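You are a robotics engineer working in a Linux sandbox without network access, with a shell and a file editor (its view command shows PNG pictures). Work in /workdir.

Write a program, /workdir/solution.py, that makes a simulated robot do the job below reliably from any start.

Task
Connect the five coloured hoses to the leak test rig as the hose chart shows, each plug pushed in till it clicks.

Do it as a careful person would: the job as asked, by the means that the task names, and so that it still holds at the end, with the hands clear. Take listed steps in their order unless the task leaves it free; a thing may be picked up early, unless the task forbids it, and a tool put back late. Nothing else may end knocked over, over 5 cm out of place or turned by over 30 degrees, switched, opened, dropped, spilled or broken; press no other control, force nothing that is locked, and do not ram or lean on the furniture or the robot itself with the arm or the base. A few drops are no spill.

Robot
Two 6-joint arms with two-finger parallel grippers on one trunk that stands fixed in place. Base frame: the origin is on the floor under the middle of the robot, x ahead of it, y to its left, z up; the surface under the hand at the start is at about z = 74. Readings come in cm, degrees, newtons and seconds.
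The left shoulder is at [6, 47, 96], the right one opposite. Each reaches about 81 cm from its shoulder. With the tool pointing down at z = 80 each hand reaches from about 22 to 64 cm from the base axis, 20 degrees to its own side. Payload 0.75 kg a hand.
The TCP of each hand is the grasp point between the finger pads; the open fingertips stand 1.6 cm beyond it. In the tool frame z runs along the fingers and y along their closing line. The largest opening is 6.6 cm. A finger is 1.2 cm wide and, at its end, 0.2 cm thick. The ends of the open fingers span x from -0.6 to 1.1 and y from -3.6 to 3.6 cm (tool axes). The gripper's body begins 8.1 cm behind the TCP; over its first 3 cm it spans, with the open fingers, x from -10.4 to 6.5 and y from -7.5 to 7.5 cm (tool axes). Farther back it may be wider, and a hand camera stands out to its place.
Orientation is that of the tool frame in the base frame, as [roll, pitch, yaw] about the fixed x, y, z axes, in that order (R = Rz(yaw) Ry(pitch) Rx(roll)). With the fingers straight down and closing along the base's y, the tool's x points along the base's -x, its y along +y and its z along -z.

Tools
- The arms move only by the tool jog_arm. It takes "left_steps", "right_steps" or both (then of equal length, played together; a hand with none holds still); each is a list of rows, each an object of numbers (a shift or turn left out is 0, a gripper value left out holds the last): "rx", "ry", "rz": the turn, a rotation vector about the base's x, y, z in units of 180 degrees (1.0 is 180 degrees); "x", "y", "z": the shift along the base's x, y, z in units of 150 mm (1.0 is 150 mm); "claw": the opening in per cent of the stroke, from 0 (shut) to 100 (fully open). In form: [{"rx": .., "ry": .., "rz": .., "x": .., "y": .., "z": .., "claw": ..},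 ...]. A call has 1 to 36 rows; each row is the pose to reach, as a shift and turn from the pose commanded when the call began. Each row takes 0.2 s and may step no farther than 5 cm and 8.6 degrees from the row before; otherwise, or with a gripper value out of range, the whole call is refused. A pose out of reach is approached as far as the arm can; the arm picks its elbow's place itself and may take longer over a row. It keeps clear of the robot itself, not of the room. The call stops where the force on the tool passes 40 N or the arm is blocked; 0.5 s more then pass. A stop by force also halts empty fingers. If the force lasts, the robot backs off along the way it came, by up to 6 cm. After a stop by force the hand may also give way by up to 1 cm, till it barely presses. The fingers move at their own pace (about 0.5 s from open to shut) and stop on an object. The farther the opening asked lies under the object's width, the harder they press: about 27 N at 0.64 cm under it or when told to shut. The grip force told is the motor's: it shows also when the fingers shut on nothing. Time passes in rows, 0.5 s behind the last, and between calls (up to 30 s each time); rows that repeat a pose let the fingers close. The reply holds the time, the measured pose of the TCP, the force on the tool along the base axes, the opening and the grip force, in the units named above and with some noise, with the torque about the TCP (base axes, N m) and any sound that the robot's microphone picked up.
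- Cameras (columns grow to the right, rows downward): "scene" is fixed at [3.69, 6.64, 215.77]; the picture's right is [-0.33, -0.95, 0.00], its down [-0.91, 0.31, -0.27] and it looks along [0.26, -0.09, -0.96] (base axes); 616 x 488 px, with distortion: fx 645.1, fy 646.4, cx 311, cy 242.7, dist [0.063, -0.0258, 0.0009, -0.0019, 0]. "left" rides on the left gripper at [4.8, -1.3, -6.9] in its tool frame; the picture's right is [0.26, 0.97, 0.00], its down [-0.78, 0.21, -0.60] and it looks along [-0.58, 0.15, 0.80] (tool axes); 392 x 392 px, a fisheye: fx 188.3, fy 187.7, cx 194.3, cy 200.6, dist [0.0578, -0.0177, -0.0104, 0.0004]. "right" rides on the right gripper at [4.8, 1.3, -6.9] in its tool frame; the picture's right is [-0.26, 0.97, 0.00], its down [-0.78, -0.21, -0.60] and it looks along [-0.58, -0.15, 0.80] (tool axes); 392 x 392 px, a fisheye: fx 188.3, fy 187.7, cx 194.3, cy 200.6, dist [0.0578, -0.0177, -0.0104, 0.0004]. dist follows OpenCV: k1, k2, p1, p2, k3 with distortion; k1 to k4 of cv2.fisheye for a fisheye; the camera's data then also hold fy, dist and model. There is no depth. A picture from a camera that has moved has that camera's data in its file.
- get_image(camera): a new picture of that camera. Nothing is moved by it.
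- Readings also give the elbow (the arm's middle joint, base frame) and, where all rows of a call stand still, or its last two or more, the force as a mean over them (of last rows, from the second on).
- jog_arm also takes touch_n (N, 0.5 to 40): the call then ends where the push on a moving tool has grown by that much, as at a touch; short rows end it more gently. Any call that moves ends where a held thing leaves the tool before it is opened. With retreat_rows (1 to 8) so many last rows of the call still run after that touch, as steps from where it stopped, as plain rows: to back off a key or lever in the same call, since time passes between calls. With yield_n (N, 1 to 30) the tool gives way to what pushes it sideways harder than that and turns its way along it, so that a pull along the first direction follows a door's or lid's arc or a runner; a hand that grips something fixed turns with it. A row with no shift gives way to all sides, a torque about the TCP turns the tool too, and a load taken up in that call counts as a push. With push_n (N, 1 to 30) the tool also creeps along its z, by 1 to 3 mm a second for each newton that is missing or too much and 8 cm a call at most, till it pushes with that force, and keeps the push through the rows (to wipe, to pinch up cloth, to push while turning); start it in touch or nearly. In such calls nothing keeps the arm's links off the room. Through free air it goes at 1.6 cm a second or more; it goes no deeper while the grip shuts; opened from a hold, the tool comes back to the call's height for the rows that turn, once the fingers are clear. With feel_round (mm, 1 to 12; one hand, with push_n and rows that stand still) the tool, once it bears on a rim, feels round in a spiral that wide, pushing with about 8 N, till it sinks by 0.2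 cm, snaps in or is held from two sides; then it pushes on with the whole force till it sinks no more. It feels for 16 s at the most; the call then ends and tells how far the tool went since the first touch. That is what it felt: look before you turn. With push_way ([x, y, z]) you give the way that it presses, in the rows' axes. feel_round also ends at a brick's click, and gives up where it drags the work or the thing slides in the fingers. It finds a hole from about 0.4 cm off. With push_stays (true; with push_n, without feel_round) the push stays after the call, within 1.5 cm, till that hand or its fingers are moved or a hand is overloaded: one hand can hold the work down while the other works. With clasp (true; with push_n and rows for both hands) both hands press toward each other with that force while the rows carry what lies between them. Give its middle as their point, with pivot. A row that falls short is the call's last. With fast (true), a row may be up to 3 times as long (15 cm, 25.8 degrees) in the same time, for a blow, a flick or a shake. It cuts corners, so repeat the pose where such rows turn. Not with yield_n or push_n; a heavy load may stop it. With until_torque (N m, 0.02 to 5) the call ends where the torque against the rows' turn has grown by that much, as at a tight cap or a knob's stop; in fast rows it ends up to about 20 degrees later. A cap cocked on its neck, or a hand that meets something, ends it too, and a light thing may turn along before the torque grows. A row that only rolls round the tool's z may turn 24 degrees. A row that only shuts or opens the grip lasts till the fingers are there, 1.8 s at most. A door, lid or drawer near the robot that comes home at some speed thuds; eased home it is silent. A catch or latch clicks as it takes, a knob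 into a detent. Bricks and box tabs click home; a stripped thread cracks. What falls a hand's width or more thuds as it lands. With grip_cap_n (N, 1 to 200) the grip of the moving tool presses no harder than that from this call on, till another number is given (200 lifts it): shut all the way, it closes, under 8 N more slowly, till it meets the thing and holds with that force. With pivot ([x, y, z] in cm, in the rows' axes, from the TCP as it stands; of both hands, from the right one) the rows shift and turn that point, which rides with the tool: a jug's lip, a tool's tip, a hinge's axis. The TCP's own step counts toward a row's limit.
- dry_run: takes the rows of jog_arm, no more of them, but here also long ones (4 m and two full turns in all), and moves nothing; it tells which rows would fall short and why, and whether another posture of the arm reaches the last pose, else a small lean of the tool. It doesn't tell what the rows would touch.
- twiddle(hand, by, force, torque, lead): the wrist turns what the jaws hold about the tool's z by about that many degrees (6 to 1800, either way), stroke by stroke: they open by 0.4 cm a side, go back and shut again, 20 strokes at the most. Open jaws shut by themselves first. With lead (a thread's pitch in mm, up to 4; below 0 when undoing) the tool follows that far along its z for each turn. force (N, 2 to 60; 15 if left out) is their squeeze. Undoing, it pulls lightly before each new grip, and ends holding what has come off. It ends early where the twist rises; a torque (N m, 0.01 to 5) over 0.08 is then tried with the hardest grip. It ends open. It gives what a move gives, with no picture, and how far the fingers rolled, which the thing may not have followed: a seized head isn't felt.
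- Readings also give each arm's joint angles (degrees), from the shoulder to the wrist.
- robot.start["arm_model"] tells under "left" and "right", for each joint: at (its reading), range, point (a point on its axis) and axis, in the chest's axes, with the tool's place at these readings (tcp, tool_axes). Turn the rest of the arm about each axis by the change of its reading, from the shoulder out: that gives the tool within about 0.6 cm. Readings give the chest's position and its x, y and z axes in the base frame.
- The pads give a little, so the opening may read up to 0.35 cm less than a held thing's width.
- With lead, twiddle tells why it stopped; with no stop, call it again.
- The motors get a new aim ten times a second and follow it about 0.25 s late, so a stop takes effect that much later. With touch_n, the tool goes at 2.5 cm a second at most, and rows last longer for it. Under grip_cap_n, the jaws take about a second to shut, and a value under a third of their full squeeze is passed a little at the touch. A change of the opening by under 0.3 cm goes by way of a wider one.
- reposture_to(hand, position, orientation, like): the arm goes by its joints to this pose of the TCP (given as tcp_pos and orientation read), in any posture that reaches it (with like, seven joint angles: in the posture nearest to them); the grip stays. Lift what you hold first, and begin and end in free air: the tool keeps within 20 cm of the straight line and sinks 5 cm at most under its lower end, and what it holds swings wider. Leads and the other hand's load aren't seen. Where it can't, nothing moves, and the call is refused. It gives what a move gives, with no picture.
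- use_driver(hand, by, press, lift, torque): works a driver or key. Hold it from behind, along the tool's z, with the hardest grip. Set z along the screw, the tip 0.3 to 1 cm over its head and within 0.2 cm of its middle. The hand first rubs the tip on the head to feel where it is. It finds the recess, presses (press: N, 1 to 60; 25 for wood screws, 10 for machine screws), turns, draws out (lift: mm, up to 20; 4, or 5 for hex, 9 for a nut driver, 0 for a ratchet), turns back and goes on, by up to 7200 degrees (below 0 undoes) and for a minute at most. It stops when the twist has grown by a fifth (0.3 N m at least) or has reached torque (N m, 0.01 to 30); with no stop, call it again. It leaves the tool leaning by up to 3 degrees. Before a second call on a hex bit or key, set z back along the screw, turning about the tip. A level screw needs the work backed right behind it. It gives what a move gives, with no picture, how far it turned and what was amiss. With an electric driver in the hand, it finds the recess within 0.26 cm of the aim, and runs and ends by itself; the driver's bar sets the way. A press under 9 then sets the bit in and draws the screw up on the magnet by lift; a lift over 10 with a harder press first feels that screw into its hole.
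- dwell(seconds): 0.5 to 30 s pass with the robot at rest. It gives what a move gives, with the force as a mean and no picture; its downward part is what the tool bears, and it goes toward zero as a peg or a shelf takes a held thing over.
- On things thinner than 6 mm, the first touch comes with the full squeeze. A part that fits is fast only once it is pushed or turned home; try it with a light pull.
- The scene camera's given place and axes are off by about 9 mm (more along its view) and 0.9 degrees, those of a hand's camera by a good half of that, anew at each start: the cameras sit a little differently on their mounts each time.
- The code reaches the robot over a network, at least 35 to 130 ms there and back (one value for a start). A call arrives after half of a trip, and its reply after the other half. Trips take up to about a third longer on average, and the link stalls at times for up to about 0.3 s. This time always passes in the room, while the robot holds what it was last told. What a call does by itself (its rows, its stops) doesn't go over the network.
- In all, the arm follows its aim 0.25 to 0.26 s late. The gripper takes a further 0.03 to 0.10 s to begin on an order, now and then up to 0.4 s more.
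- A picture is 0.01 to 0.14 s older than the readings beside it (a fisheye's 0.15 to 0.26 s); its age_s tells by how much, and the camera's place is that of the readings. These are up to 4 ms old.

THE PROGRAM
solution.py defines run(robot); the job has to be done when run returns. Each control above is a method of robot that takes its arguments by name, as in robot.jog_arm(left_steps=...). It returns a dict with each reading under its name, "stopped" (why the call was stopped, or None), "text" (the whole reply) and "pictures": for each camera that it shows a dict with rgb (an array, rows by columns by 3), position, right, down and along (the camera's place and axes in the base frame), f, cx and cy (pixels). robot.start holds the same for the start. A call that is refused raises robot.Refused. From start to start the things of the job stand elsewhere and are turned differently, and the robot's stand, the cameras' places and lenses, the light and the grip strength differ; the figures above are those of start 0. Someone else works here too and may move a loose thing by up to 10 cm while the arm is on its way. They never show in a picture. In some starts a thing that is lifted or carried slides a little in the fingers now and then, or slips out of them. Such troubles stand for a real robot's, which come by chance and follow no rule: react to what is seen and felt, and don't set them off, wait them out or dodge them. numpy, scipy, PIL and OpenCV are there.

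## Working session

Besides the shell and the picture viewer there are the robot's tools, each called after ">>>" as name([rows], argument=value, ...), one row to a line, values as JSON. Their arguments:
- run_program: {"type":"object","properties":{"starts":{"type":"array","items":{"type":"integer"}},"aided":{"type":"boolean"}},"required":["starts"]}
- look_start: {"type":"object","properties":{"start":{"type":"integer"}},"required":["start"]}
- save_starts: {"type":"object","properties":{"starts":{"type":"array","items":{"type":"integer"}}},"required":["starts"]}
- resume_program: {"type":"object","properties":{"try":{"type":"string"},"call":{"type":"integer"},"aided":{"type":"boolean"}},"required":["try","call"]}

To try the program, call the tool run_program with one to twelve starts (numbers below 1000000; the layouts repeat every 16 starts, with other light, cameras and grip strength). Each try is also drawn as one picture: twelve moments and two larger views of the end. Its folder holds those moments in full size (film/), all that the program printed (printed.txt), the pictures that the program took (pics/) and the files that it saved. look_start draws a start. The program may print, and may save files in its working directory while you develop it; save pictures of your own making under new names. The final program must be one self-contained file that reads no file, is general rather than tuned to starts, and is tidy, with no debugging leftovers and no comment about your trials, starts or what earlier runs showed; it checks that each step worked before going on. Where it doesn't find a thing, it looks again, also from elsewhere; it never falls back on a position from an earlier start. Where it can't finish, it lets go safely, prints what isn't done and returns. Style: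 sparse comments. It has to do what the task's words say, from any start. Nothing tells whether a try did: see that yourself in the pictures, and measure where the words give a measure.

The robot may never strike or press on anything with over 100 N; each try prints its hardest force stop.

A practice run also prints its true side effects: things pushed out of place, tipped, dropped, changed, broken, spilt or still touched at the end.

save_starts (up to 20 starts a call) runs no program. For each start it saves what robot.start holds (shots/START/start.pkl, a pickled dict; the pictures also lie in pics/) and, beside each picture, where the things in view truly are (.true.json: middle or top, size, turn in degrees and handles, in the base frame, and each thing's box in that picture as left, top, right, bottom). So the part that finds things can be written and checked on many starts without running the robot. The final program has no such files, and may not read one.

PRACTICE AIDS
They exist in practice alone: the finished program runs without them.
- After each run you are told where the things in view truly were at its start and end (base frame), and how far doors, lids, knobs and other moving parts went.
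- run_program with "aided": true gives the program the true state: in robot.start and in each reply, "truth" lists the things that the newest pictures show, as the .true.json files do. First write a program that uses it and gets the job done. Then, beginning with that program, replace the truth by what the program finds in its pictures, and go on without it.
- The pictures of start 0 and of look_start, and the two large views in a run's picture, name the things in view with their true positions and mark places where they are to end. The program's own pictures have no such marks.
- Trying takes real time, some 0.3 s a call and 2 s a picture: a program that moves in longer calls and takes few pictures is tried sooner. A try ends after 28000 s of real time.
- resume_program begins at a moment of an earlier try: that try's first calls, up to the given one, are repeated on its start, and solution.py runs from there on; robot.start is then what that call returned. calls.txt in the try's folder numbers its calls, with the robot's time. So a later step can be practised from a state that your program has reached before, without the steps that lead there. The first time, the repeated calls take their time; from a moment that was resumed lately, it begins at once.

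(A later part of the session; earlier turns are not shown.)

```bash
cd /workdir && cat src/0_head.py src/1_arm.py
```

```text
"""Connects five hoses to the leak test rig as its chart shows. Units: cm, N; angles in radians unless named."""
import itertools

import cv2
import numpy as np
from scipy.spatial import ConvexHull, KDTree
from scipy.spatial.transform import Rotation

X, Y, Z = np.eye(3)
DEG = np.pi / 180


class Failed(Exception):
    pass


def turn(vector):
    return Rotation.from_rotvec(vector).as_matrix()


def angle(matrix):
    return Rotation.from_matrix(matrix).as_rotvec()


def norm(v):
    return np.linalg.norm(v, axis=-1)


def unit(v):
    return v / (norm(v)[..., None] + 1e-12)


def dot(a, b):
    return (a * b).sum(-1)


def beyond(value, limit):
    return np.maximum(value - limit, 0)


def wrapped(degrees):
    return (degrees + 180) % 360 - 180


def about(axis, degrees):
    return turn(np.multiply.outer(np.radians(degrees), axis))


def tool_axes(tilt, heading=0.0, roll=0.0):
    """Fingers down, leaned forward by tilt, rolled about the heading (degrees)."""
    return about(Z, heading) @ about(X, roll) @ about(Y, 180 - tilt)


def between(a, b, count):
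    way = angle(b[1] @ a[1].T)
    return [(a[0] + k * (b[0] - a[0]), turn(k * way) @ a[1]) for k in np.linspace(0, 1, count + 1)[1:]]


def cheapest(costs, extra, most=60):
    """The least of costs[k] + extra(k) and its k; extra is worked out only where it can matter."""
    best = np.inf, None
    for k in np.argsort(costs)[:most]:
        if costs[k] + 0.2 >= best[0]:
            break
        total = costs[k] + extra(k)
        if total < best[0]:
            best = total, k
    return best


# ---------------------------------------------------------------- arm

JOINTS = [0, 1, 3, 4, 5, 6]
STROKE = 6.6
SAG = np.array([0, -1.25, -0.6, 0, 0, 0]) * DEG
STICTION = np.array([0.3, 0.72, 0.33, 0.1, 0.1, 0.17]) * DEG
STIFFNESS = np.array([150, 350, 350, 55, 100, 20]) / DEG


class Arm:
    """One arm in the frame of its own readings; aims are advanced by what the soft joints lag."""

    def __init__(self, robot, side):
        self.robot, self.side = robot, side
        model, chest = robot.start["arm_model"][side], np.array(robot.start["chest position"])
        self.zero = np.radians(model["at"])[JOINTS]
        self.points = np.array(model["point"])[JOINTS] + chest
        self.axes = np.array(model["axis"])[JOINTS]
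        self.tool = np.array(model["tcp"]) + chest, turn(angle(np.array(model["tool_axes"]).T))
        self.wrist = (self.points[4] - self.tool[0]) @ self.tool[1]
        self.links = norm(self.points[[1, 4]] - self.points[2])
        self.sag, self.astray, self.clicks, self.pops = SAG, True, 0, 0
        self.read(robot.start)
        self.aim = self.p, self.R

    def read(self, reply):
        self.stopped = reply.get("stopped") or ("out of reach" if "out of reach" in reply.get("text", "") else None)
        self.clicks += "snap" in str(reply.get("heard"))
        self.pops += "pop" in str(reply.get("heard"))
        self.p = np.array(reply[self.side + "_tcp_pos"])
        self.R = Rotation.from_euler("xyz", reply[self.side + "_orientation"], degrees=True).as_matrix()
        self.opening = reply[self.side + "_opening"]
        told = np.radians(reply[self.side + "_joint angles"])[JOINTS]
        solved = self.inverse(self.p, self.R, told)
        self.q = told if solved is None else solved

    def forward(self, q):
        R, shift, axes, points = np.eye(3), np.zeros(3), [], []
        for axis, point, step in zip(self.axes, self.points, turn(self.axes * (q - self.zero)[:, None])):
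            axes.append(R @ axis)
            points.append(R @ point + shift)
            shift = shift + R @ (point - step @ point)
            R = R @ step
        p, axes = R @ self.tool[0] + shift, np.array(axes)
        return p, R @ self.tool[1], np.r_[np.cross(axes, p - points).T, axes.T]

    def inverse(self, p, R, q):
        weight = np.array([1, 1, 1, 20, 20, 20])
        for _ in range(30):
            at, turned, jacobian = self.forward(q)
            error, jacobian = np.r_[p - at, angle(R @ turned.T)] * weight, jacobian * weight[:, None]
            if norm(error) < 1e-3:
                return q
            step = np.linalg.solve(jacobian.T @ jacobian + 0.01 * np.eye(6), jacobian.T @ error)
            q = q + step * min(1, 0.5 / abs(step).max())
        return None

    def reserve(self, p, R):
        """How much farther the wrist could be from the shoulder."""
        return sum(self.links) - norm(p + R @ self.wrist - self.points[1])

    def effort(self, p, R):
        """How awkward these poses are for the joints; infinite where the arm should not go."""
        (upper, fore), way, fingers = self.links, p + R @ self.wrist - self.points[1], R[..., 2]
        length, out = norm(way)[..., None], unit(way)
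        up = unit(Z - out * out[..., 2:])
        dip = np.arccos(np.clip((fore ** 2 + length ** 2 - upper ** 2) / (2 * fore * length), -1, 1))
        forearm, under = out * np.cos(dip) - up * np.sin(dip), -out * np.sin(dip) - up * np.cos(dip)
        hinge, reserve = unit(np.cross(forearm, fingers)), self.reserve(p, R)
        bend, swing, spin = (np.degrees(np.arccos(np.clip(dot(a, b), -1, 1))) for a, b in (
            (forearm, fingers), (hinge, np.cross(forearm, under)), (hinge, R[..., 1])))
        cost = beyond(4.5, reserve) ** 2 / 3 + beyond(22, bend) ** 2 / 30 + beyond(swing, 90) ** 2 / 300
        return np.where((reserve > 1) & (bend > 8) & (bend < 116) & (swing < 130) & (spin < 160), cost, np.inf)

    def reposture(self, p, R):
        euler = Rotation.from_matrix(R).as_euler("xyz", degrees=True)
        self.read(self.robot.reposture_to(hand=self.side, position=list(map(float, p)), orientation=euler.tolist(),
                                          like=np.insert(self.zero / DEG, 2, 0).tolist()))
        self.sag, self.astray = SAG, bool(self.stopped)
        self.aim = self.slack() if self.stopped else (np.array(p, float), R)

    def slack(self):
        """The aim at which the arm stays where it is and presses on nothing."""
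        return self.forward(self.q + self.sag)[:2]

    def lag(self):
        aimed = self.inverse(*self.aim, self.q)
        return np.zeros(6) if aimed is None else aimed - self.q - self.sag

    def advance(self, p, R, wrench):
        """The aim that takes up the joints' friction toward this pose, and the aim that gets the tool there."""
        q, lag = self.inverse(p, R, self.q), self.lag()
        if q is None or self.reserve(p, R) < 0.3:
            raise Failed(f"the {self.side} arm does not reach")
        share, grip = np.clip((q - self.q) / (0.12 * DEG), -1, 1), np.clip(lag, -STICTION, STICTION)
        friction = share * STICTION + (1 - abs(share)) * grip
        strain = 0 if wrench is None else self.forward(self.q)[2].T @ wrench / STIFFNESS
        return [self.forward(aim + self.sag + friction)[:2] for aim in (self.q + lag - grip, q + strain)]

    def move(self, poses, pace=3.5, opening=None, wrench=None):
        """Goes through the poses; a wrench is given where the tool is to end in touch, exerting it."""
        before = self.inverse(*poses[-2], self.q) if len(poses) > 1 else self.q
        braced, last = self.advance(*poses[-1], wrench)
        short = len(poses) == 1 and norm(poses[0][0] - self.p) < 2.5
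        stops = [braced] if short and norm(braced[0] - self.aim[0]) > 0.25 else []
        path = (stops or [self.aim]) + [(p + 0.8 * Z, R) for p, R in poses[:-1]] + [last]
        legs = [(a, b[0] - a[0], angle(b[1] @ a[1].T)) for a, b in zip(path, path[1:])]
        marks = np.cumsum([0] + [max(norm(d) / pace, norm(w) / (7.5 * DEG), 1e-3) for _, d, w in legs])
        steps = np.r_[0.5, np.ones(int(marks[-1])), 0.5] if marks[-1] > 0.4 else np.ones(1)
        for at in np.interp(np.cumsum(steps) / steps.sum() * marks[-1], marks, np.arange(len(marks))):
            leg = min(int(at), len(legs) - 1)
            (p, R), d, w = legs[leg]
            stops.append((p + (at - leg) * d, turn((at - leg) * w) @ R))
        for first in range(0, len(stops), 36):
            self.play(stops[first:first + 36], opening)
            if self.stopped:
                raise Failed(f"the {self.side} arm stopped: {self.stopped}")
        if wrench is None and before is not None:
            sense = np.sign(self.q - before) * (abs(self.q - before) > 0.15 * DEG)
            miss = np.clip(self.lag() - sense * STICTION, -DEG, DEG) * abs(sense)
            self.sag = np.clip(self.sag + 0.5 * miss, -4 * DEG, 4 * DEG)

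    def play(self, stops, opening=None):
        rows = []
        for p, R in stops:
            values = np.r_[(p - self.aim[0]) / 15, angle(R @ self.aim[1].T) / np.pi]
            rows.append(dict(zip(("x", "y", "z", "rx", "ry", "rz"), values.tolist())))
            if opening is not None:
                rows[-1]["claw"] = float(np.clip(100 * opening / STROKE, 0, 100))
        self.read(self.robot.jog_arm(**{self.side + "_steps": rows}))
        self.aim = stops[-1]
        if self.stopped or norm(self.aim[0] - self.p) > 12:
            self.aim, self.astray = self.slack(), True

    def grip(self, opening):
        self.play([self.aim], opening)

    def relax(self):
        self.play(between(self.aim, self.slack(), 3))
```

```bash
cd /workdir && cat src/5_hand.py
```

```text
# ---------------------------------------------------------------- hand

BENCH = np.array([55.0, 0, 74])
HOLD = 1.15 * Z
MOUNT_EDGE = np.array([14.7, 0, 90])
TRAVEL, WALL = 8, -58
SEATED = SOCKETS - 1.1 * X
HAND_POINTS = np.r_[lattice([-10.4, 6.5], [-4, 0, 4], [-8.1]), lattice([-4, 0, 4], [-7.5, 7.5], [-8.1]),
                    lattice([-3, 2], [-5.8, 0, 5.8], [-4.5])]
BLOCKS = np.array([(front, box[2], box[3], top) for box, topper in zip(BOXES, (13.5, 14.5, 14, 14, 12, 17))
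                   for front, top in ((0, box[4]), (2, topper))])
FINGERS = [Solid(part) for part in FINGER_PARTS]
TILTS = np.array([0, 8, 15, 20, 25, 30, 35, 40])


def nominal_hold(tilt, along=-0.3, reverse=0):
    """The (place, axes) in the tool frame of a plug gripped this far ahead of its middle."""
    axes = tool_axes(tilt).T @ about(Z, reverse)
    return HOLD - along * axes[:, 0], axes


def carrying(held, point, heading=0.0, roll=0.0):
    """The tool pose that has the held plug level at this point."""
    R = about(Z, heading) @ about(X, roll) @ held[1].T
    return point - R @ held[0], R


def backed(pose, distance):
    return pose[0] - distance * pose[1][..., 2], pose[1]


def crowding(p, R, opening, mount, ports):
    """A cost for the hand coming near table, wall, mount, rig or the plugs in these ports; infinite where it may hit."""
    x, y, z = np.moveaxis(p[..., None] + R @ HAND_POINTS.T, -2, 0)[..., None]
    front, left, right, top = BLOCKS.T
    gap = np.minimum(np.maximum.reduce([front - x, y - left, right - y, z - top]),
                     np.minimum.reduce([z, y - WALL, np.maximum(x - mount[0], z - mount[2])])).min((-1, -2))
    knobs = np.vstack([SOCKETS + 0.8 * X] + [SEATED[port] + np.outer((0.5, -0.7, -1.7), X) for port in ports])
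    knobs = (knobs - p[..., None, :]) @ R
    knobs[..., 1] = abs(knobs[..., 1]) - np.asarray(opening)[..., None] / 2
    room = np.min([(knobs @ part.planes[:, :3].T + part.planes[:, 3]).max(-1) for part in FINGERS], (0, -1)) - 0.9
    return np.where((gap > 0.5) & (room > -0.1), 2 * beyond(2, gap) ** 2 + 8 * beyond(0.7, room) ** 2, np.inf)


class Grasp:
    """A way to take a lying plug: the tool's pose, the ways to it and up from it, and how the plug is then held."""

    def __init__(self, pose, litter, opening, tilt, along, reverse, lift):
        self.pose, self.opening, (p, R) = pose, opening, pose
        place, axes = nominal_hold(tilt, along, reverse)
        self.held = place - lift * axes[:, 2], axes
        across, aside, _ = ((litter[litter[:, 2] > 1.5] - p) @ R).T
        offsets = spread(1.2, 0.4)
        meets = np.exp(-across ** 2 / 3 - (aside - offsets[:, None]) ** 2 / 0.5).sum(1)
        self.dodge = offsets[np.argmin(meets + abs(offsets))] * unit(R[:, 1] * [1, 1, 0])
        centre, back = p + R @ self.held[0], 1.3 * self.dodge - 2 * R @ axes[:, 0]
        out = p + back - beyond((centre + back)[0], -7.8) * X
        self.way_in = [backed((p + self.dodge, R), height / -R[2, 2]) for height in (11, 7 + 2 * abs(R[2, 1]))]
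        self.way_out = [(out + 0.3 * Z, R), (out + max(TRAVEL - centre[2], 1) * Z, R)]


class Hand:
    """An arm with its camera, moved in the rig's frame; each look at the rig corrects its readings."""

    def __init__(self, robot, side, filled):
        self.robot, self.side, self.sign, self.filled = robot, side, 1 if side == "left" else -1, filled
        self.arm = Arm(robot, side)
        self.camera = Camera(robot.start["pictures"][side], self.arm)
        self.origin, self.facing, self.held = BENCH, np.eye(3), None
        self.error, self.usual, self.sureness = np.zeros(6), np.zeros(6), np.zeros((6, 6))

    def pose(self, error=None):
        error = self.error if error is None else error
        return (self.arm.p - self.origin) @ self.facing + error[:3], turn(error[3:]) @ self.facing.T @ self.arm.R

    def reading(self, p, R):
        return self.origin + (p - self.error[:3]) @ self.facing.T, self.facing @ turn(-self.error[3:]) @ R

    def station(self, x, y, z, tilt):
        """A pose x from the rig's front, y from the robot's middle to this hand's side, z over the table."""
        return np.array([x, ((BENCH - self.origin) @ self.facing)[1] + self.sign * y, z]), tool_axes(tilt)

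    def move(self, *poses, **how):
        self.arm.move([self.reading(*pose) for pose in poses], **how)

    def settle(self, pose, tolerance):
        for _ in range(3):
            self.move(pose, pace=1.5)
            if norm(self.pose()[0] - pose[0]) < tolerance:
                break

    def take(self, grasp, shift):
        """Comes down with the fingers shut, so that no hose gets between them, opens just over the thing and grips it."""
        p, R = grasp.pose[0] + shift, grasp.pose[1]
        over = backed((p, R), 1.9 / -R[2, 2])
        self.arm.grip(0)
        self.move((over[0] + grasp.dodge, R), pace=1.5)
        if grasp.dodge.any():
            self.move(over, opening=grasp.opening)
        else:
            self.arm.grip(grasp.opening)
        self.settle(backed((p, R), 1), 0.25)
        self.move((p, R), wrench=np.zeros(6))
        self.arm.grip(0)
        return p, R

    def park(self, y=20):
        pose = self.station(-17, y, 21, 8)
        if norm(self.pose()[0] - pose[0]) > 3:
            self.move(pose, pace=4.5, opening=STROKE)
        if self.arm.astray:
            self.arm.reposture(*self.reading(*pose))

    def let_go(self):
        self.held = None
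        self.arm.grip(max(2.8, self.arm.opening))
        p, R = self.pose()
        self.move(backed((p, R), max(4, (12 - p[2]) / -R[2, 2])), pace=2)

    def snap(self):
        self.arm.read(self.robot.dwell(seconds=0.5))
        return self.robot.get_image(camera=self.side)["pictures"][self.side]["rgb"]

    def locate(self, rgb):
        """Searches the whole bench for the rig."""
        view = View(self.camera, rgb, self.arm.opening, *self.pose())
        start = view.p, view.R
        search_rig(view, view.free, lattice(spread(12, 3), spread(18, 1), spread(4, 1)), 3)
        match, _ = align_rig(view, view.free, start, [10] * 3 + [5 * DEG] * 3, ((4, 1), (4, 1), (2, 1), (1, 1.2)))
        return view if match > 0.6 else None

    def look(self):
        """A view placed by the rig in it."""
        view = View(self.camera, self.snap(), self.arm.opening, *self.pose(self.usual))
        start, doubt = (view.p, view.R), np.array([0.5] * 3 + [1.2 * DEG] * 3)
        plugs = [(SEATED[port], np.eye(3)) for port in self.filled]
        held = [(view.p + view.R @ self.held[0], view.R @ self.held[1])] if self.held else []
        rgb = balanced(view)
        hoses = painted(rgb, "red") | painted(rgb, "green") | (tint(rgb, "yellow") > 0.3)
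        usable = view.free & ~grow(hoses, 2) & ~plug_shadow(view, plugs + held)
        fits, (p, R) = [], self.pose(np.zeros(6))
        for reach in (1, 0, 0, 2.7, 0, 0):
            if reach:
                view.p, view.R = start
                search_rig(view, usable, reach * lattice(spread(1, 1), spread(1.5, 0.25), spread(1.5, 0.25)), 2.5)
            fit = align_rig(view, usable, start, doubt, [(2, 1.2)] * 2 + [(1, 1.2)] * 2)
            fits.append((*fit, np.r_[view.p - p, angle(view.R @ R.T)]))
            if fit[0] > 0.6:
                break
        view.match, information, error = max(fits, key=lambda fit: fit[0])
        view.placed = view.match > 0.44 and norm((error - self.usual) / doubt) < 9
        if view.placed:
            weight = np.linalg.inv(np.linalg.inv(information + 1e-3 * np.eye(6)) + np.diag((doubt / 2) ** 2))
            self.sureness = 0.75 * self.sureness + weight
            self.usual = self.usual + np.linalg.solve(self.sureness + np.diag(doubt ** -2), weight @ (error - self.usual))
            self.error = error
        view.p, view.R = self.pose()
        view.usable = view.free & ~plug_shadow(view, plugs)
        return view

    def reserve(self, point):
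        return self.arm.reserve(*self.reading(point, tool_axes(0)))

    def effort(self, p, R, opening=3):
        return self.arm.effort(*self.reading(p, R)) + crowding(p, R, opening, MOUNT_EDGE - self.origin, self.filled)

    def way_effort(self, *poses):
        steps = [step for a, b in zip(poses, poses[1:]) for step in between(a, b, 6)]
        return self.effort(*map(np.array, zip(*steps)), 2).max()

    def peer(self, point):
        """Looks down on the point from as nearly above as the arm reaches."""
        back, aside, tilt, heading = lattice(np.arange(0, 16, 2), np.arange(0, 21, 2), (0, 8, 16), (0, 20, 40)).T
        R = tool_axes(tilt, -self.sign * heading)
        eyes = np.c_[min(point[0] - 1, -10) - back, point[1] + self.sign * aside, 19 + 0 * back]
        p, middle = eyes - R @ self.camera.place, R @ self.camera.axes[:, 2]
        margins = cv2.distanceTransform(self.camera.unhidden(STROKE).astype(np.uint8), cv2.DIST_L2, 3)
        margin = sample(margins, self.camera.pixels(np.einsum("ni,nij->nj", point - eyes, R)))
        cost = (np.hypot(back, aside) / 2 + heading / 25 + 20 * beyond(0.78, dot(unit(point - eyes), middle))
                + beyond(32, margin) / 4)
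        best = np.argmin(cost + self.effort(p, R))
        self.move((p[best], R[best]), pace=4.5, opening=STROKE)
        return self.look()

    def plan_insertion(self, held, port):
        """The least effort of putting a plug so held into the port, and the roll for it."""
        rolls = -self.sign * np.arange(-10, 36, 5)
        costs = abs(rolls) / 15 + abs(rolls / 22) ** 3 + np.maximum(
            *(self.effort(*carrying(held, SEATED[port] - gap * X, 0, rolls), 2.8) for gap in (0, 3.5)))
        return costs.min(), rolls[costs.argmin()]

    def way_to_port(self, held, port):
        front = carrying(held, SOCKETS[port] - (NOSE + 2) * X, 0, self.plan_insertion(held, port)[1])
        return [(front[0] + (TRAVEL - SOCKETS[port, 2]) * Z - X, front[1]), front]

    def plan_grasp(self, plug, port=None, litter=np.zeros((0, 3)), whim=0):
        """The cheapest (cost, grasp), fit for the port if one is given; whim varies the choice after failures."""
        skews = np.array([0, -15, 15, -30, 30])
        options = lattice(TILTS, (0, -12, 12, -24, 24), skews, (0, 180) if port is None else [0], (-0.3, -1, 0.3), (3, 2.4))
        tilt, roll, skew, reverse, along, opening = options.T
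        cost = ((roll / 14) ** 2 + (skew / 20) ** 2 + 1.5 * abs(along + 0.3) + 2 * beyond(along, 0) + 2 * (3 - opening)
                + min(whim, 3) * np.random.default_rng(whim).random(len(options)) ** 0.3 * 2)
        heading, opening = plug.heading + skew + reverse, opening + abs(skew) / 35
        R = tool_axes(tilt, heading, roll)
        lift = beyond(opening / 2 * np.sin(abs(roll) * DEG) + 0.55, plug.p[2])
        p = plug.p + np.outer(along, plug.R[:, 0]) - R @ HOLD - lift[:, None] * tool_axes(0, heading, roll)[..., 2]
        ahead, aside, _ = np.moveaxis((litter - (p + R @ HOLD)[:, None]) @ about(Z, heading), -1, 0)
        under = (np.clip(1.5 - abs(ahead + 0.2), 0, 0.5) * np.clip(abs(aside) - 0.4, 0, 0.4)
                 * np.clip(opening[:, None] / 2 + 0.55 - abs(aside), 0, 0.5))
        cost += under @ np.where(litter[:, 2] < 2.4, 6, 1.2) + 30 * beyond(lift, 0.25) + self.effort(p, R, opening)
        cost[np.isinf(self.effort(*backed((p, R), 8)))] = np.inf
        if port is None:
            cost += abs(tilt - 15) / 20
        else:
            entering = np.array([self.plan_insertion(nominal_hold(option), port)[0] for option in TILTS])
            cost += abs(tilt - 29) / 5 + entering[np.searchsorted(TILTS, tilt)]

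        def grasp(k):
            return Grasp((p[k], R[k]), litter, opening[k], tilt[k], along[k], reverse[k], lift[k])

        def ways(k):
            way = grasp(k)
            onward = [] if port is None else self.way_to_port(way.held, port)
            return self.way_effort(self.station(-17, 20, 21, 8), *way.way_in, way.pose, *way.way_out, *onward) / 2

        total, best = cheapest(cost, ways)
        return total, None if best is None else grasp(best)
```

```bash
cd /workdir && cat src/6_job.py
```

```text
# ---------------------------------------------------------------- job

PUSHES = ((0.4, 0), (0.8, 5), (1, 10), (1.1, 14), (1.2, 18), (1.3, 22), (1.4, 26))
PROBES = ((0.04, 0), (0.12, 0.08), (0.05, 0.03), (0.2, 0.18), (0.2, 0), (-0.12, 0.05), (0, -0.15))
TABLE = lattice(np.arange(-30, -1, 0.25), np.arange(-46, 46, 0.25))
PLAY, TUG_COST, MOST_ROUNDS = 0.125, 13, 48


class Job:
    def __init__(self, robot):
        self.robot, self.chart, self.views = robot, None, []
        self.filled, self.checked = set(), set()
        self.latched, self.pops = {}, 0  # ports that have clicked since a latch last popped, with the gap that each may show
        self.hands = [Hand(robot, side, self.filled) for side in ("left", "right")]
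        self.setbacks, self.fumbles, self.tugs = (dict.fromkeys(COLOURS, 0) for _ in range(3))
        self.colour, self.sighted, self.phantoms = None, {}, []

    def open_ports(self, colour):
        return [port for port, name in enumerate(self.chart) if name == colour and port not in self.filled]

    def litter(self, view, colours, cells=TABLE, skip=False):
        return hose_points(view, view.free & ~np.array(skip), cells, {name: 2 - len(self.open_ports(name)) for name in colours})

    def all_litter(self, colours):
        sides = np.argmin([norm(TABLE - view.eye[:2]) for view in self.views], 0)
        return np.concatenate([self.litter(view, colours, TABLE[sides == k]) for k, view in enumerate(self.views)])

    def find_rig(self):
        views = []
        for hand in self.hands:
            shots = [(self.robot.start["pictures"][hand.side]["rgb"], hand.arm.opening)]
            for x, y, z, tilt in ((32, 20, 104, 55), (30, 16, 110, 45), (38, 24, 100, 55)):
                hand.arm.reposture([x, hand.sign * y, z], tool_axes(tilt))
                shots.append((hand.snap(), hand.arm.opening))
                hand.camera.calibrate(shots)
                view = hand.locate(shots[-1][0])
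                if view:
                    views.append(view)
                    break
            else:
                raise Failed("the rig was not found")
        read, seen = np.array([hand.arm.p for hand in self.hands]), np.array([view.p for view in views])
        yaw = np.arcsin(np.cross(unit(seen[0] - seen[1]), unit(read[0] - read[1]))[2])
        facing = turn(yaw * Z * (abs(yaw) > 3 * DEG))
        for hand, view in zip(self.hands, views):
            hand.origin, hand.facing = np.r_[(read - seen @ facing.T).mean(0)[:2], BENCH[2]], facing
            p, R = hand.pose()
            hand.error = hand.usual = np.r_[view.p - p, angle(view.R @ R.T)]

    def read_chart(self):
        for place, hand in itertools.product(((-8, 14, 30, 65), (-5, 10, 27, 75), (-12, 18, 34, 60)), self.hands):
            self.engage(hand, hand.station(*place)[0])
            hand.move(hand.station(*place))
            self.chart = chart_colours(hand.look())
            if self.chart:
                return
        raise Failed("the chart could not be read")

    def engage(self, hand, *points):
        """Takes the other hand out of the way of work at these points."""
        other = self.hands[hand is self.hands[0]]
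        reach = max(other.sign * (point[1] - other.station(0, 0, 0, 0)[0][1]) for point in points)
        other.park(20 if reach < -6 else 38)

    def nearest_hand(self, point):
        hand = max(self.hands, key=lambda hand: hand.reserve(point))
        self.engage(hand, point)
        return hand

    def overview(self):
        for hand in sorted(self.hands, key=lambda hand: hand.pose()[0][2]):
            hand.park()
        self.views = [hand.look() for hand in self.hands]
        found = [(plug.quality - norm((plug.p - view.eye)[:2]) / 80, plug)
                 for view in self.views for plug in find_plugs(view)]
        return distinct(plug for _, plug in sorted(found, key=lambda entry: -entry[0]))

    def credible(self, plugs, colour):
        """The likeliest loose plugs of this colour."""
        def credit(plug):
            return plug.quality - 0.15 * sum(old.colour == colour and norm(old.p - plug.p) < 1.5 for old in self.phantoms)

        own = sorted((plug for plug in plugs if plug.colour == colour and credit(plug) > 0.3), key=credit, reverse=True)
        return distinct(own)[:len(self.open_ports(colour))]

    def choose(self):
        """The hose to work on: one that is begun, else the first in the order that least covers and drags the others."""
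        def harm(early, late):
            sockets = SOCKETS[self.open_ports(early), 1]
            own, other = (self.sighted.get(colour, SOCKETS[self.open_ports(colour), 1]) for colour in (early, late))
            cover = 2 * np.clip((np.ptp(sockets) / 2 + 5 - abs(other - sockets.mean())) / 5, 0, 1).mean()
            drag = ((sockets.mean() - own.mean()) / 15) ** 2 * np.exp(-((own.mean() - other.mean()) / 28) ** 4)
            return cover * (1.5 if early == "black" else 1) + drag

        def rank(colour):
            return self.setbacks[colour] // 4, len(self.open_ports(colour)), colour != self.colour

        order = min(itertools.permutations(filter(self.open_ports, COLOURS)),
                    key=lambda order: sum(harm(*two) for two in itertools.combinations(order, 2)))
        return min(order, key=rank)

    def pair(self, own, ports):
        """Which plug goes next and where: so that the hose is not twisted and the plug moves away from its mate."""
        if len(own) == 1:
            hose = self.all_litter([own[0].colour])[:, 1]
            return own[0], ports[0] if np.sign(own[0].p[1] - hose).sum() > 0 else ports[-1]
        leftward = about(Z, np.mean([plug.heading for plug in own]))[:, 1]
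        left, right = sorted(own, key=lambda plug: -plug.p @ leftward)
        return (left, ports[0]) if SOCKETS[ports, 1].sum() > left.p[1] + right.p[1] else (right, ports[1])

    def search(self, colour, own):
        """Looks closely for plugs that the overview did not show well: by a mate, in their sockets, all over the table."""
        ports = self.open_ports(colour)
        if own:
            view = self.nearest_hand(own[0].p).peer(own[0].p - 4 * X)
            return self.credible(own + find_plugs(view, [colour]), colour)
        for port in ports:
            view = self.check(port)
            own = self.credible(find_plugs(view, [colour]), colour)
            if own or port in self.filled:
                return own
        for x, y in sorted(lattice((-9, -24), spread(36, 12)), key=lambda at: abs(at[1] - SOCKETS[ports, 1].mean())):
            point = np.array([x, y + 4 * (self.setbacks[colour] % 3 - 1), 0])
            view = self.nearest_hand(point).peer(point)
            own = self.credible(find_plugs(view, [colour]), colour)
            if own:
                return own
        self.phantoms.clear()
        raise Failed(f"a {colour} plug was not found")

    def examine(self, hand, plug):
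        """The plug as seen from above, and that view; its quality is 0 if something hides it."""
        view = hand.peer(plug.p)
        seen = find_again(view, plug)
        if seen:
            return seen, view
        self.phantoms.append(plug)
        image = paint_image(view, balanced(view), view.usable, plug.colour, plug.p)
        if (sample(image, view.pixels(plug.p + CORE @ plug.R.T)) < 0.3).mean() > 0.2:
            raise Failed(f"the {plug.colour} plug is not where it seemed to be")
        return Plug(plug.colour, plug.pose, 0), view

    def pick(self, hand, plug, above, grasp):
        colour = plug.colour
        hand.move(*grasp.way_in)
        view = hand.look()
        facing_rig = view.placed and view.R[0, 0] < 0.15
        views, seen = ((above, view), plug) if facing_rig else ([view], find_again(view, plug) or plug)
        shots = [(shot, paint_image(shot, balanced(shot), shot.usable, colour, seen.p)) for shot in views]
        both = fit_plug(shots, colour, seen.pose, [1, 1, 0.6, 15, 8, 10])
        close = fit_plug(shots[-1:], colour, both.pose, [0.4, 0.4, 0.05, 15, 1, 2])
        if close.quality < 0.2:
            self.phantoms.append(plug)
            raise Failed(f"the {colour} plug is no longer there")
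        lower = 0.4 * (close.p[2] - LYING) * facing_rig + 0.2 * (self.fumbles[colour] > 1)
        p, R = hand.take(grasp, close.p - plug.p + lower * (close.p - view.eye) / (view.eye - close.p)[2])
        if not 1.3 < hand.arm.opening < 1.95:
            raise Failed(f"the {colour} plug was not gripped well")
        hand.held = grasp.held
        hand.move((p, R), *grasp.way_out, pace=2)

    def plan_tug(self, hand, plug, view, whim):
        """The cheapest (cost, grasp, length to the plug) on the hose behind the plug."""
        image = paint_image(view, balanced(view), view.usable, plug.colour, plug.p)
        path, _ = follow_hose(view, image, plug, 24)
        pixels = view.pixels(path[:, :3])
        own = cv2.polylines(np.zeros(image.shape, np.uint8), [pixels.astype(np.int32)], False, 1, 13) > 0
        litter = np.r_[self.litter(view, [plug.colour], skip=own), self.litter(view, others(plug.colour))]
        plans, shown = [(np.inf, None, 0)], sample(image, pixels)
        for k in range(2, 22, 3):
            if shown[k] > 0.3 and (shown[:k] < 0.2).sum() < 3:
                site = Plug(plug.colour, np.r_[path[k, :2], 0.3, 0, 0, path[k, 3]], 0)
                cost, grasp = hand.plan_grasp(site, None, litter[norm((litter - site.p)[:, :2]) < 5], whim)
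                plans.append((cost + k / 6 + beyond(site.p[0], -4) ** 2, grasp, NOSE + 0.6 * k))
        return min(plans, key=lambda plan: plan[0])

    def tug(self, hand, plug, view, grasp, length):
        """Drags the plug by its hose to where it lies more freely."""
        radius, bearing = lattice((4, 6, 8), np.arange(0, 360, 15)).T
        pulls = radius[:, None] * about(Z, bearing)[..., 0]
        ends = grasp.pose[0] + grasp.pose[1] @ HOLD + pulls
        spots = plug.p + unit(ends - plug.p) * beyond(norm(ends - plug.p), length)[:, None]
        room = KDTree(np.r_[self.litter(view, others(plug.colour)), SOCKETS][:, :2]).query(spots[:, :2])[0]
        cost = (beyond(2.5, room) ** 2 + beyond(abs(spots[:, 0] + 16), 7) + 2 * beyond(4, norm(spots - plug.p)) + radius / 4
                + 3 * beyond(abs(ends[:, 0] + 15), 11) + hand.effort(grasp.pose[0] + pulls, grasp.pose[1], 1) / 2)
        hand.move(*grasp.way_in)
        hand.look()
        p, R = hand.take(grasp, -0.15 * Z)
        if not 0.15 < hand.arm.opening < 1.1:
            raise Failed(f"the {plug.colour} hose was not gripped well")
        hand.move((p, R), (p + pulls[cost.argmin()] + 0.4 * Z, R), pace=1.5)
        hand.let_go()

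    def burdened(self, hand, colours):
        """Whether a hose of these colours stays between the fingers while the hand moves."""
        caught, (p, R) = True, hand.pose()
        for step in (0 * Z, 2 * (Z - X + hand.sign * Y), 2 * (2 * Z - X - hand.sign * Y)):
            if step.any():
                hand.move((p + step, R))
            caught = caught & grow(between_fingers(hand.look(), hand.held, colours), 1)
            if caught.sum() < 30:
                return False
        return True

    def draw_out(self, hand, port, mate):
        """Carries the held plug on past its port, so that its distant mate comes free of the hoses it lies in."""
        way = np.sign(SOCKETS[port, 1] - mate.p[1])
        for extra in (12, 8, 4):
            pose = carrying(hand.held, np.array([-16, SOCKETS[port, 1] + way * extra, TRAVEL - 1]), way * 55)
            if hand.way_effort(hand.pose(), pose) + hand.effort(*pose) < 8:
                return hand.move(pose, pace=2)

    def put_down(self, hand, colour, port, mates, away=0):
        """Lays the held plug on a clear spot from which it is easy to take to its port."""
        here = hand.pose()
        mates = [(mate.p, mate.R) for mate in mates] + [(SEATED[k], np.eye(3)) for k in self.filled if self.chart[k] == colour]
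        place, pointing = here[0] + here[1] @ hand.held[0], here[1] @ hand.held[1][:, 0]
        litter = [self.all_litter(others(colour)), SOCKETS]
        litter += [np.linspace(p + NOSE * R[:, 0], p - 10 * R[:, 0], 15) for p, R in mates]
        x, y, heading = lattice(np.arange(-23, -8), np.round(place[1]) + spread(24, 1), spread(100, 20)).T
        spots, axes = np.c_[x, y, 0 * x + LYING], about(Z, heading)[..., 0]
        room = KDTree(np.concatenate(litter)[:, :2]).query([(spots + k * axes)[:, :2] for k in (-1.5, 0, 1.2)])[0].min(0)
        moved = norm((spots - place)[:, :2])
        cost = (beyond(3.2, room) ** 2 + moved / 6 + 2 * beyond(away, moved) + abs(heading) / 40 + norm(axes - pointing)
                + beyond(abs(y), 36) + beyond(x, -12) / 2 + hand.effort(*carrying(hand.held, spots, heading)) / 2)
        for p, _ in mates:
            cost += beyond(norm(spots - p), 22)
        onward = []
        for taker, tilt in itertools.product(self.hands, (20, 30, 38)):
            held = nominal_hold(tilt)
            pose = taker.reading(*carrying(held, spots, heading))
            short = 15 + 3 * beyond(1, taker.arm.reserve(*pose)) + abs(heading) / 10
            onward.append(taker.plan_insertion(held, port)[0] + abs(tilt - 30) / 5 + np.minimum(taker.arm.effort(*pose), short))

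        def way(k):
            return [(here[0] + beyond(TRAVEL, place[2]) * Z - beyond(place[0], -7) * X, here[1])] + [
                carrying(hand.held, np.r_[spots[k, :2], z], heading[k]) for z in (TRAVEL, 2, LYING + 0.2)]

        _, best = cheapest(cost + np.min(onward, 0), lambda k: hand.way_effort(*way(k)) / 2)
        if best is None:
            raise Failed(f"there is no place to lay the {colour} plug down")
        *over, down = way(best)
        self.engage(hand, place, spots[best])
        hand.move(*over, pace=2.5)
        hand.move(down, wrench=np.zeros(6))
        hand.let_go()

    def insert(self, hand, colour, port):
        """Takes the held plug to the port and pushes it in; False if it is still in the hand, clear of the socket."""
        hand.move(*hand.way_to_port(hand.held, port), pace=2.5)
        roll, jams = None, 0
        for aside, up in PROBES:
            for gap in (1.1, 0.35):
                view = hand.look()
                if hand.arm.opening < 1.25:
                    raise Failed(f"the {colour} plug slipped out")
                held, quality = fit_held(view, colour, hand.held, hand.arm.opening)
                effort, best_roll = hand.plan_insertion(held, port)
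                if quality < 1.6 or effort == np.inf or (HOLD - held[0]) @ held[1][:, 0] > 0.6:
                    return False
                hand.held, roll = held, best_roll if roll is None or abs(roll - best_roll) > 5 else roll
                contact, R = carrying(held, SOCKETS[port] + [-NOSE, hand.sign * aside, up], 0, roll)
                hand.move((contact + (0.08 * Z - gap * X if view.placed else 2 * Z - 4 * X), R), pace=1.5)
            miss = norm((hand.pose()[0] - contact)[1:])
            if miss < 0.3 and self.push(hand, contact, R):
                self.filled.add(port)
                self.latched[port] = PLAY
                hand.let_go()
                return True
            jams += miss > 0.7 or (hand.pose()[0] - contact)[0] > 0.6
            hand.move((contact - 1.9 * X, R), pace=1)
            if jams > 1:
                break
        return False

    def push(self, hand, contact, R, pushes=PUSHES):
        """Pushes ever harder from near the pose at which the nose meets the socket; True at the click."""
        arm, clicks = hand.arm, hand.arm.clicks
        way = hand.facing @ X
        wrench = np.r_[way, np.cross(arm.R @ hand.held[0], way)]
        for depth, force in pushes:
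            gone = hand.pose()[0] - contact
            if arm.clicks > clicks or (force > 5 and gone[0] < (0.25 if force < 12 else 0.5)):
                break
            aim = np.r_[np.clip(depth, gone[0], max(gone[0], 0) + 0.5), -np.clip(gone[1:], -0.3, 0.3) * (gone[0] < 0.25)]
            try:
                hand.move((contact + aim, R), wrench=force * wrench)
            except Failed:
                break
        arm.relax()
        return arm.clicks > clicks

    def seat_gap(self, view, port):
        """How far the plug in this port stands out from home; infinite if none shows."""
        colour, start = self.chart[port], np.r_[SEATED[port] - 0.3 * X, 15, 0, 0]
        image = paint_image(view, balanced(view), view.free, colour, start[:3] + 2 * MIDDLE)
        image[view.free] = np.nan_to_num(image[view.free])
        plug = fit_plug([(view, image)], colour, start, [1.5, 0.3, 0.05, 30, 2, 3])
        return SEATED[port, 0] + 0.09 - plug.p[0] if plug.quality > 0.35 and abs(plug.p[1] - start[1]) < 0.5 else np.inf

    def check(self, port):
        """Looks at the port and presses home a plug that has not clicked or stands out; returns the view."""
        hand = self.nearest_hand(SEATED[port])
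        for offset in (0, 3 * (hand.sign * Y - 4 * X))[:1 + (port in self.filled)]:
            view = hand.peer(SEATED[port] + offset)
            gap = self.seat_gap(view, port)
            if port in self.filled and gap <= self.latched.get(port, PLAY):
                self.checked.add(port)
                return view
        self.filled.discard(port)
        if gap < np.inf or port in self.latched:
            self.press_home(hand, port, gap)
        return view

    def press_home(self, hand, port, gap):
        held = min((nominal_hold(tilt) for tilt in (30, 35, 25, 20)), key=lambda held: hand.plan_insertion(held, port)[0])
        contact, R = carrying(held, SOCKETS[port] - NOSE * X, 0, hand.plan_insertion(held, port)[1])
        pose = contact + (1.4 - np.nan_to_num(max(gap, 0), posinf=0)) * X, R
        self.checked.clear()
        hand.move(backed(pose, 8), backed(pose, 3), opening=3)
        hand.look()
        hand.settle(pose, 0.2)
        hand.arm.grip(0)
        hand.held, fast = held, self.latched.pop(port, 0) or gap < PLAY
        if not 1.25 < hand.arm.opening < (2.7 if fast else 2):
            hand.let_go()
        elif self.push(hand, contact, R, PUSHES[:5 if fast else None]) or fast:
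            self.filled.add(port)
            self.latched[port] = PLAY + (max(gap, 0) if fast else 0)
            hand.let_go()
        else:
            hand.move((contact - 3 * X, R), pace=1)
            self.put_down(hand, self.chart[port], port, [])

    def connect(self, own):
        """Takes one of these plugs of a hose to its port or, if that cannot be done from where it lies, to a better place."""
        colour, whim = own[0].colour, self.setbacks[own[0].colour]
        plug, port = self.pair(own, self.open_ports(colour))
        mates = [mate for mate in own if mate is not plug]

        def plan(hand, litter=np.zeros((0, 3))):
            plans = [(*hand.plan_grasp(plug, goal, litter, whim), goal) for goal in (port, None)]
            return min(((cost + 12 * (goal is None), grasp, goal) for cost, grasp, goal in plans), key=lambda plan: plan[0])

        hand = min(self.hands, key=lambda hand: (min(plan(hand)[0], 25), -hand.reserve(plug.p)))
        self.engage(hand, plug.p, SOCKETS[port])
        plug, view = self.examine(hand, plug)
        cells = TABLE[norm(TABLE - (plug.p - plug.R[:, 0])[:2]) < 4.5]
        shadow = plug_shadow(view, [(plug.p, plug.R)])
        near = {name: self.litter(view, [name], cells, shadow & (name in (colour, "black"))) for name in COLOURS}
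        near[colour] = near[colour][abs((near[colour] - plug.p) @ plug.R[:, 1]) > 0.8]
        cost, grasp, goal = plan(hand, np.concatenate(list(near.values())))
        cost += 6 * beyond(plug.p[0], -4) + 5 * self.fumbles[colour] + 30 * (plug.quality == 0)
        self.checked.clear()
        tug_cost, *tug = self.plan_tug(hand, plug, view, whim) if cost > TUG_COST else [np.inf]
        if tug_cost + TUG_COST + 3 * self.tugs[colour] < cost:
            self.tugs[colour] += 1
            return self.tug(hand, plug, view, *tug)
        if grasp is None:
            raise Failed(f"no hand can take the {colour} plug where it lies")
        self.fumbles[colour] += 1
        self.pick(hand, plug, view, grasp)
        suspects = [name for name in others(colour) if len(near[name]) > 10]
        if suspects and self.burdened(hand, suspects):
            return self.put_down(hand, colour, port, mates, 4)
        self.fumbles[colour] = self.tugs[colour] = 0
        if goal is not None and mates and abs(SOCKETS[port, 1] - mates[0].p[1]) > 26:
            self.draw_out(hand, port, mates[0])
        if goal is None or not self.insert(hand, colour, port):
            self.put_down(hand, colour, port, mates)

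    def recover(self):
        """Lays down whatever a hand still holds and lifts the hands clear."""
        for hand in self.hands:
            p, R = hand.pose()
            if hand.held and hand.arm.opening > 0.3:
                back = p - beyond(p[0], -11) * X
                hand.held = None
                hand.move((back, R), pace=1.5)
                hand.move((np.r_[back[:2], 2.5], R), pace=1.5, wrench=np.zeros(6))
            if p[2] < 11:
                hand.let_go()

    def step(self):
        self.recover()
        pops, self.pops = self.pops, sum(hand.arm.pops for hand in self.hands)
        if self.pops > pops:
            self.latched.clear()
            self.checked.clear()
        if self.pops > pops or len(self.filled) == len(PORTS):
            for port in sorted(self.filled - self.checked):
                self.check(port)
            return
        plugs, count = self.overview(), len(self.filled)
        for colour in COLOURS:
            sure = [plug.p[1] for plug in self.credible(plugs, colour) if plug.quality > 0.5]
            if sure:
                self.sighted[colour] = np.array(sure)
        colour = self.colour = self.choose()
        try:
            own = self.credible(plugs, colour)
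            if not own or (len(self.open_ports(colour)) == 2 and sum(plug.quality > 0.5 for plug in own) < 2):
                own = self.search(colour, own)
            if own:
                self.connect(own)
        finally:
            self.setbacks[colour] = 0 if len(self.filled) > count else self.setbacks[colour] + 1

    def attempt(self, action, times=1):
        for _ in range(times):
            try:
                action()
                return True
            except (Failed, self.robot.Refused) as trouble:
                print(trouble)
        return False


def run(robot):
    job = Job(robot)
    if job.attempt(job.find_rig, 2) and job.attempt(job.read_chart, 2):
        for _ in range(MOST_ROUNDS):
            job.attempt(job.step)
            if len(job.checked) == len(PORTS):
                break
        for action in [job.recover] + [hand.park for hand in job.hands]:
            job.attempt(action, 2)
    missing = [PORTS[port][0] for port in range(len(PORTS)) if port not in job.filled]
    print("Not connected: " + ", ".join(missing) if missing else "All five hoses are connected.")
```

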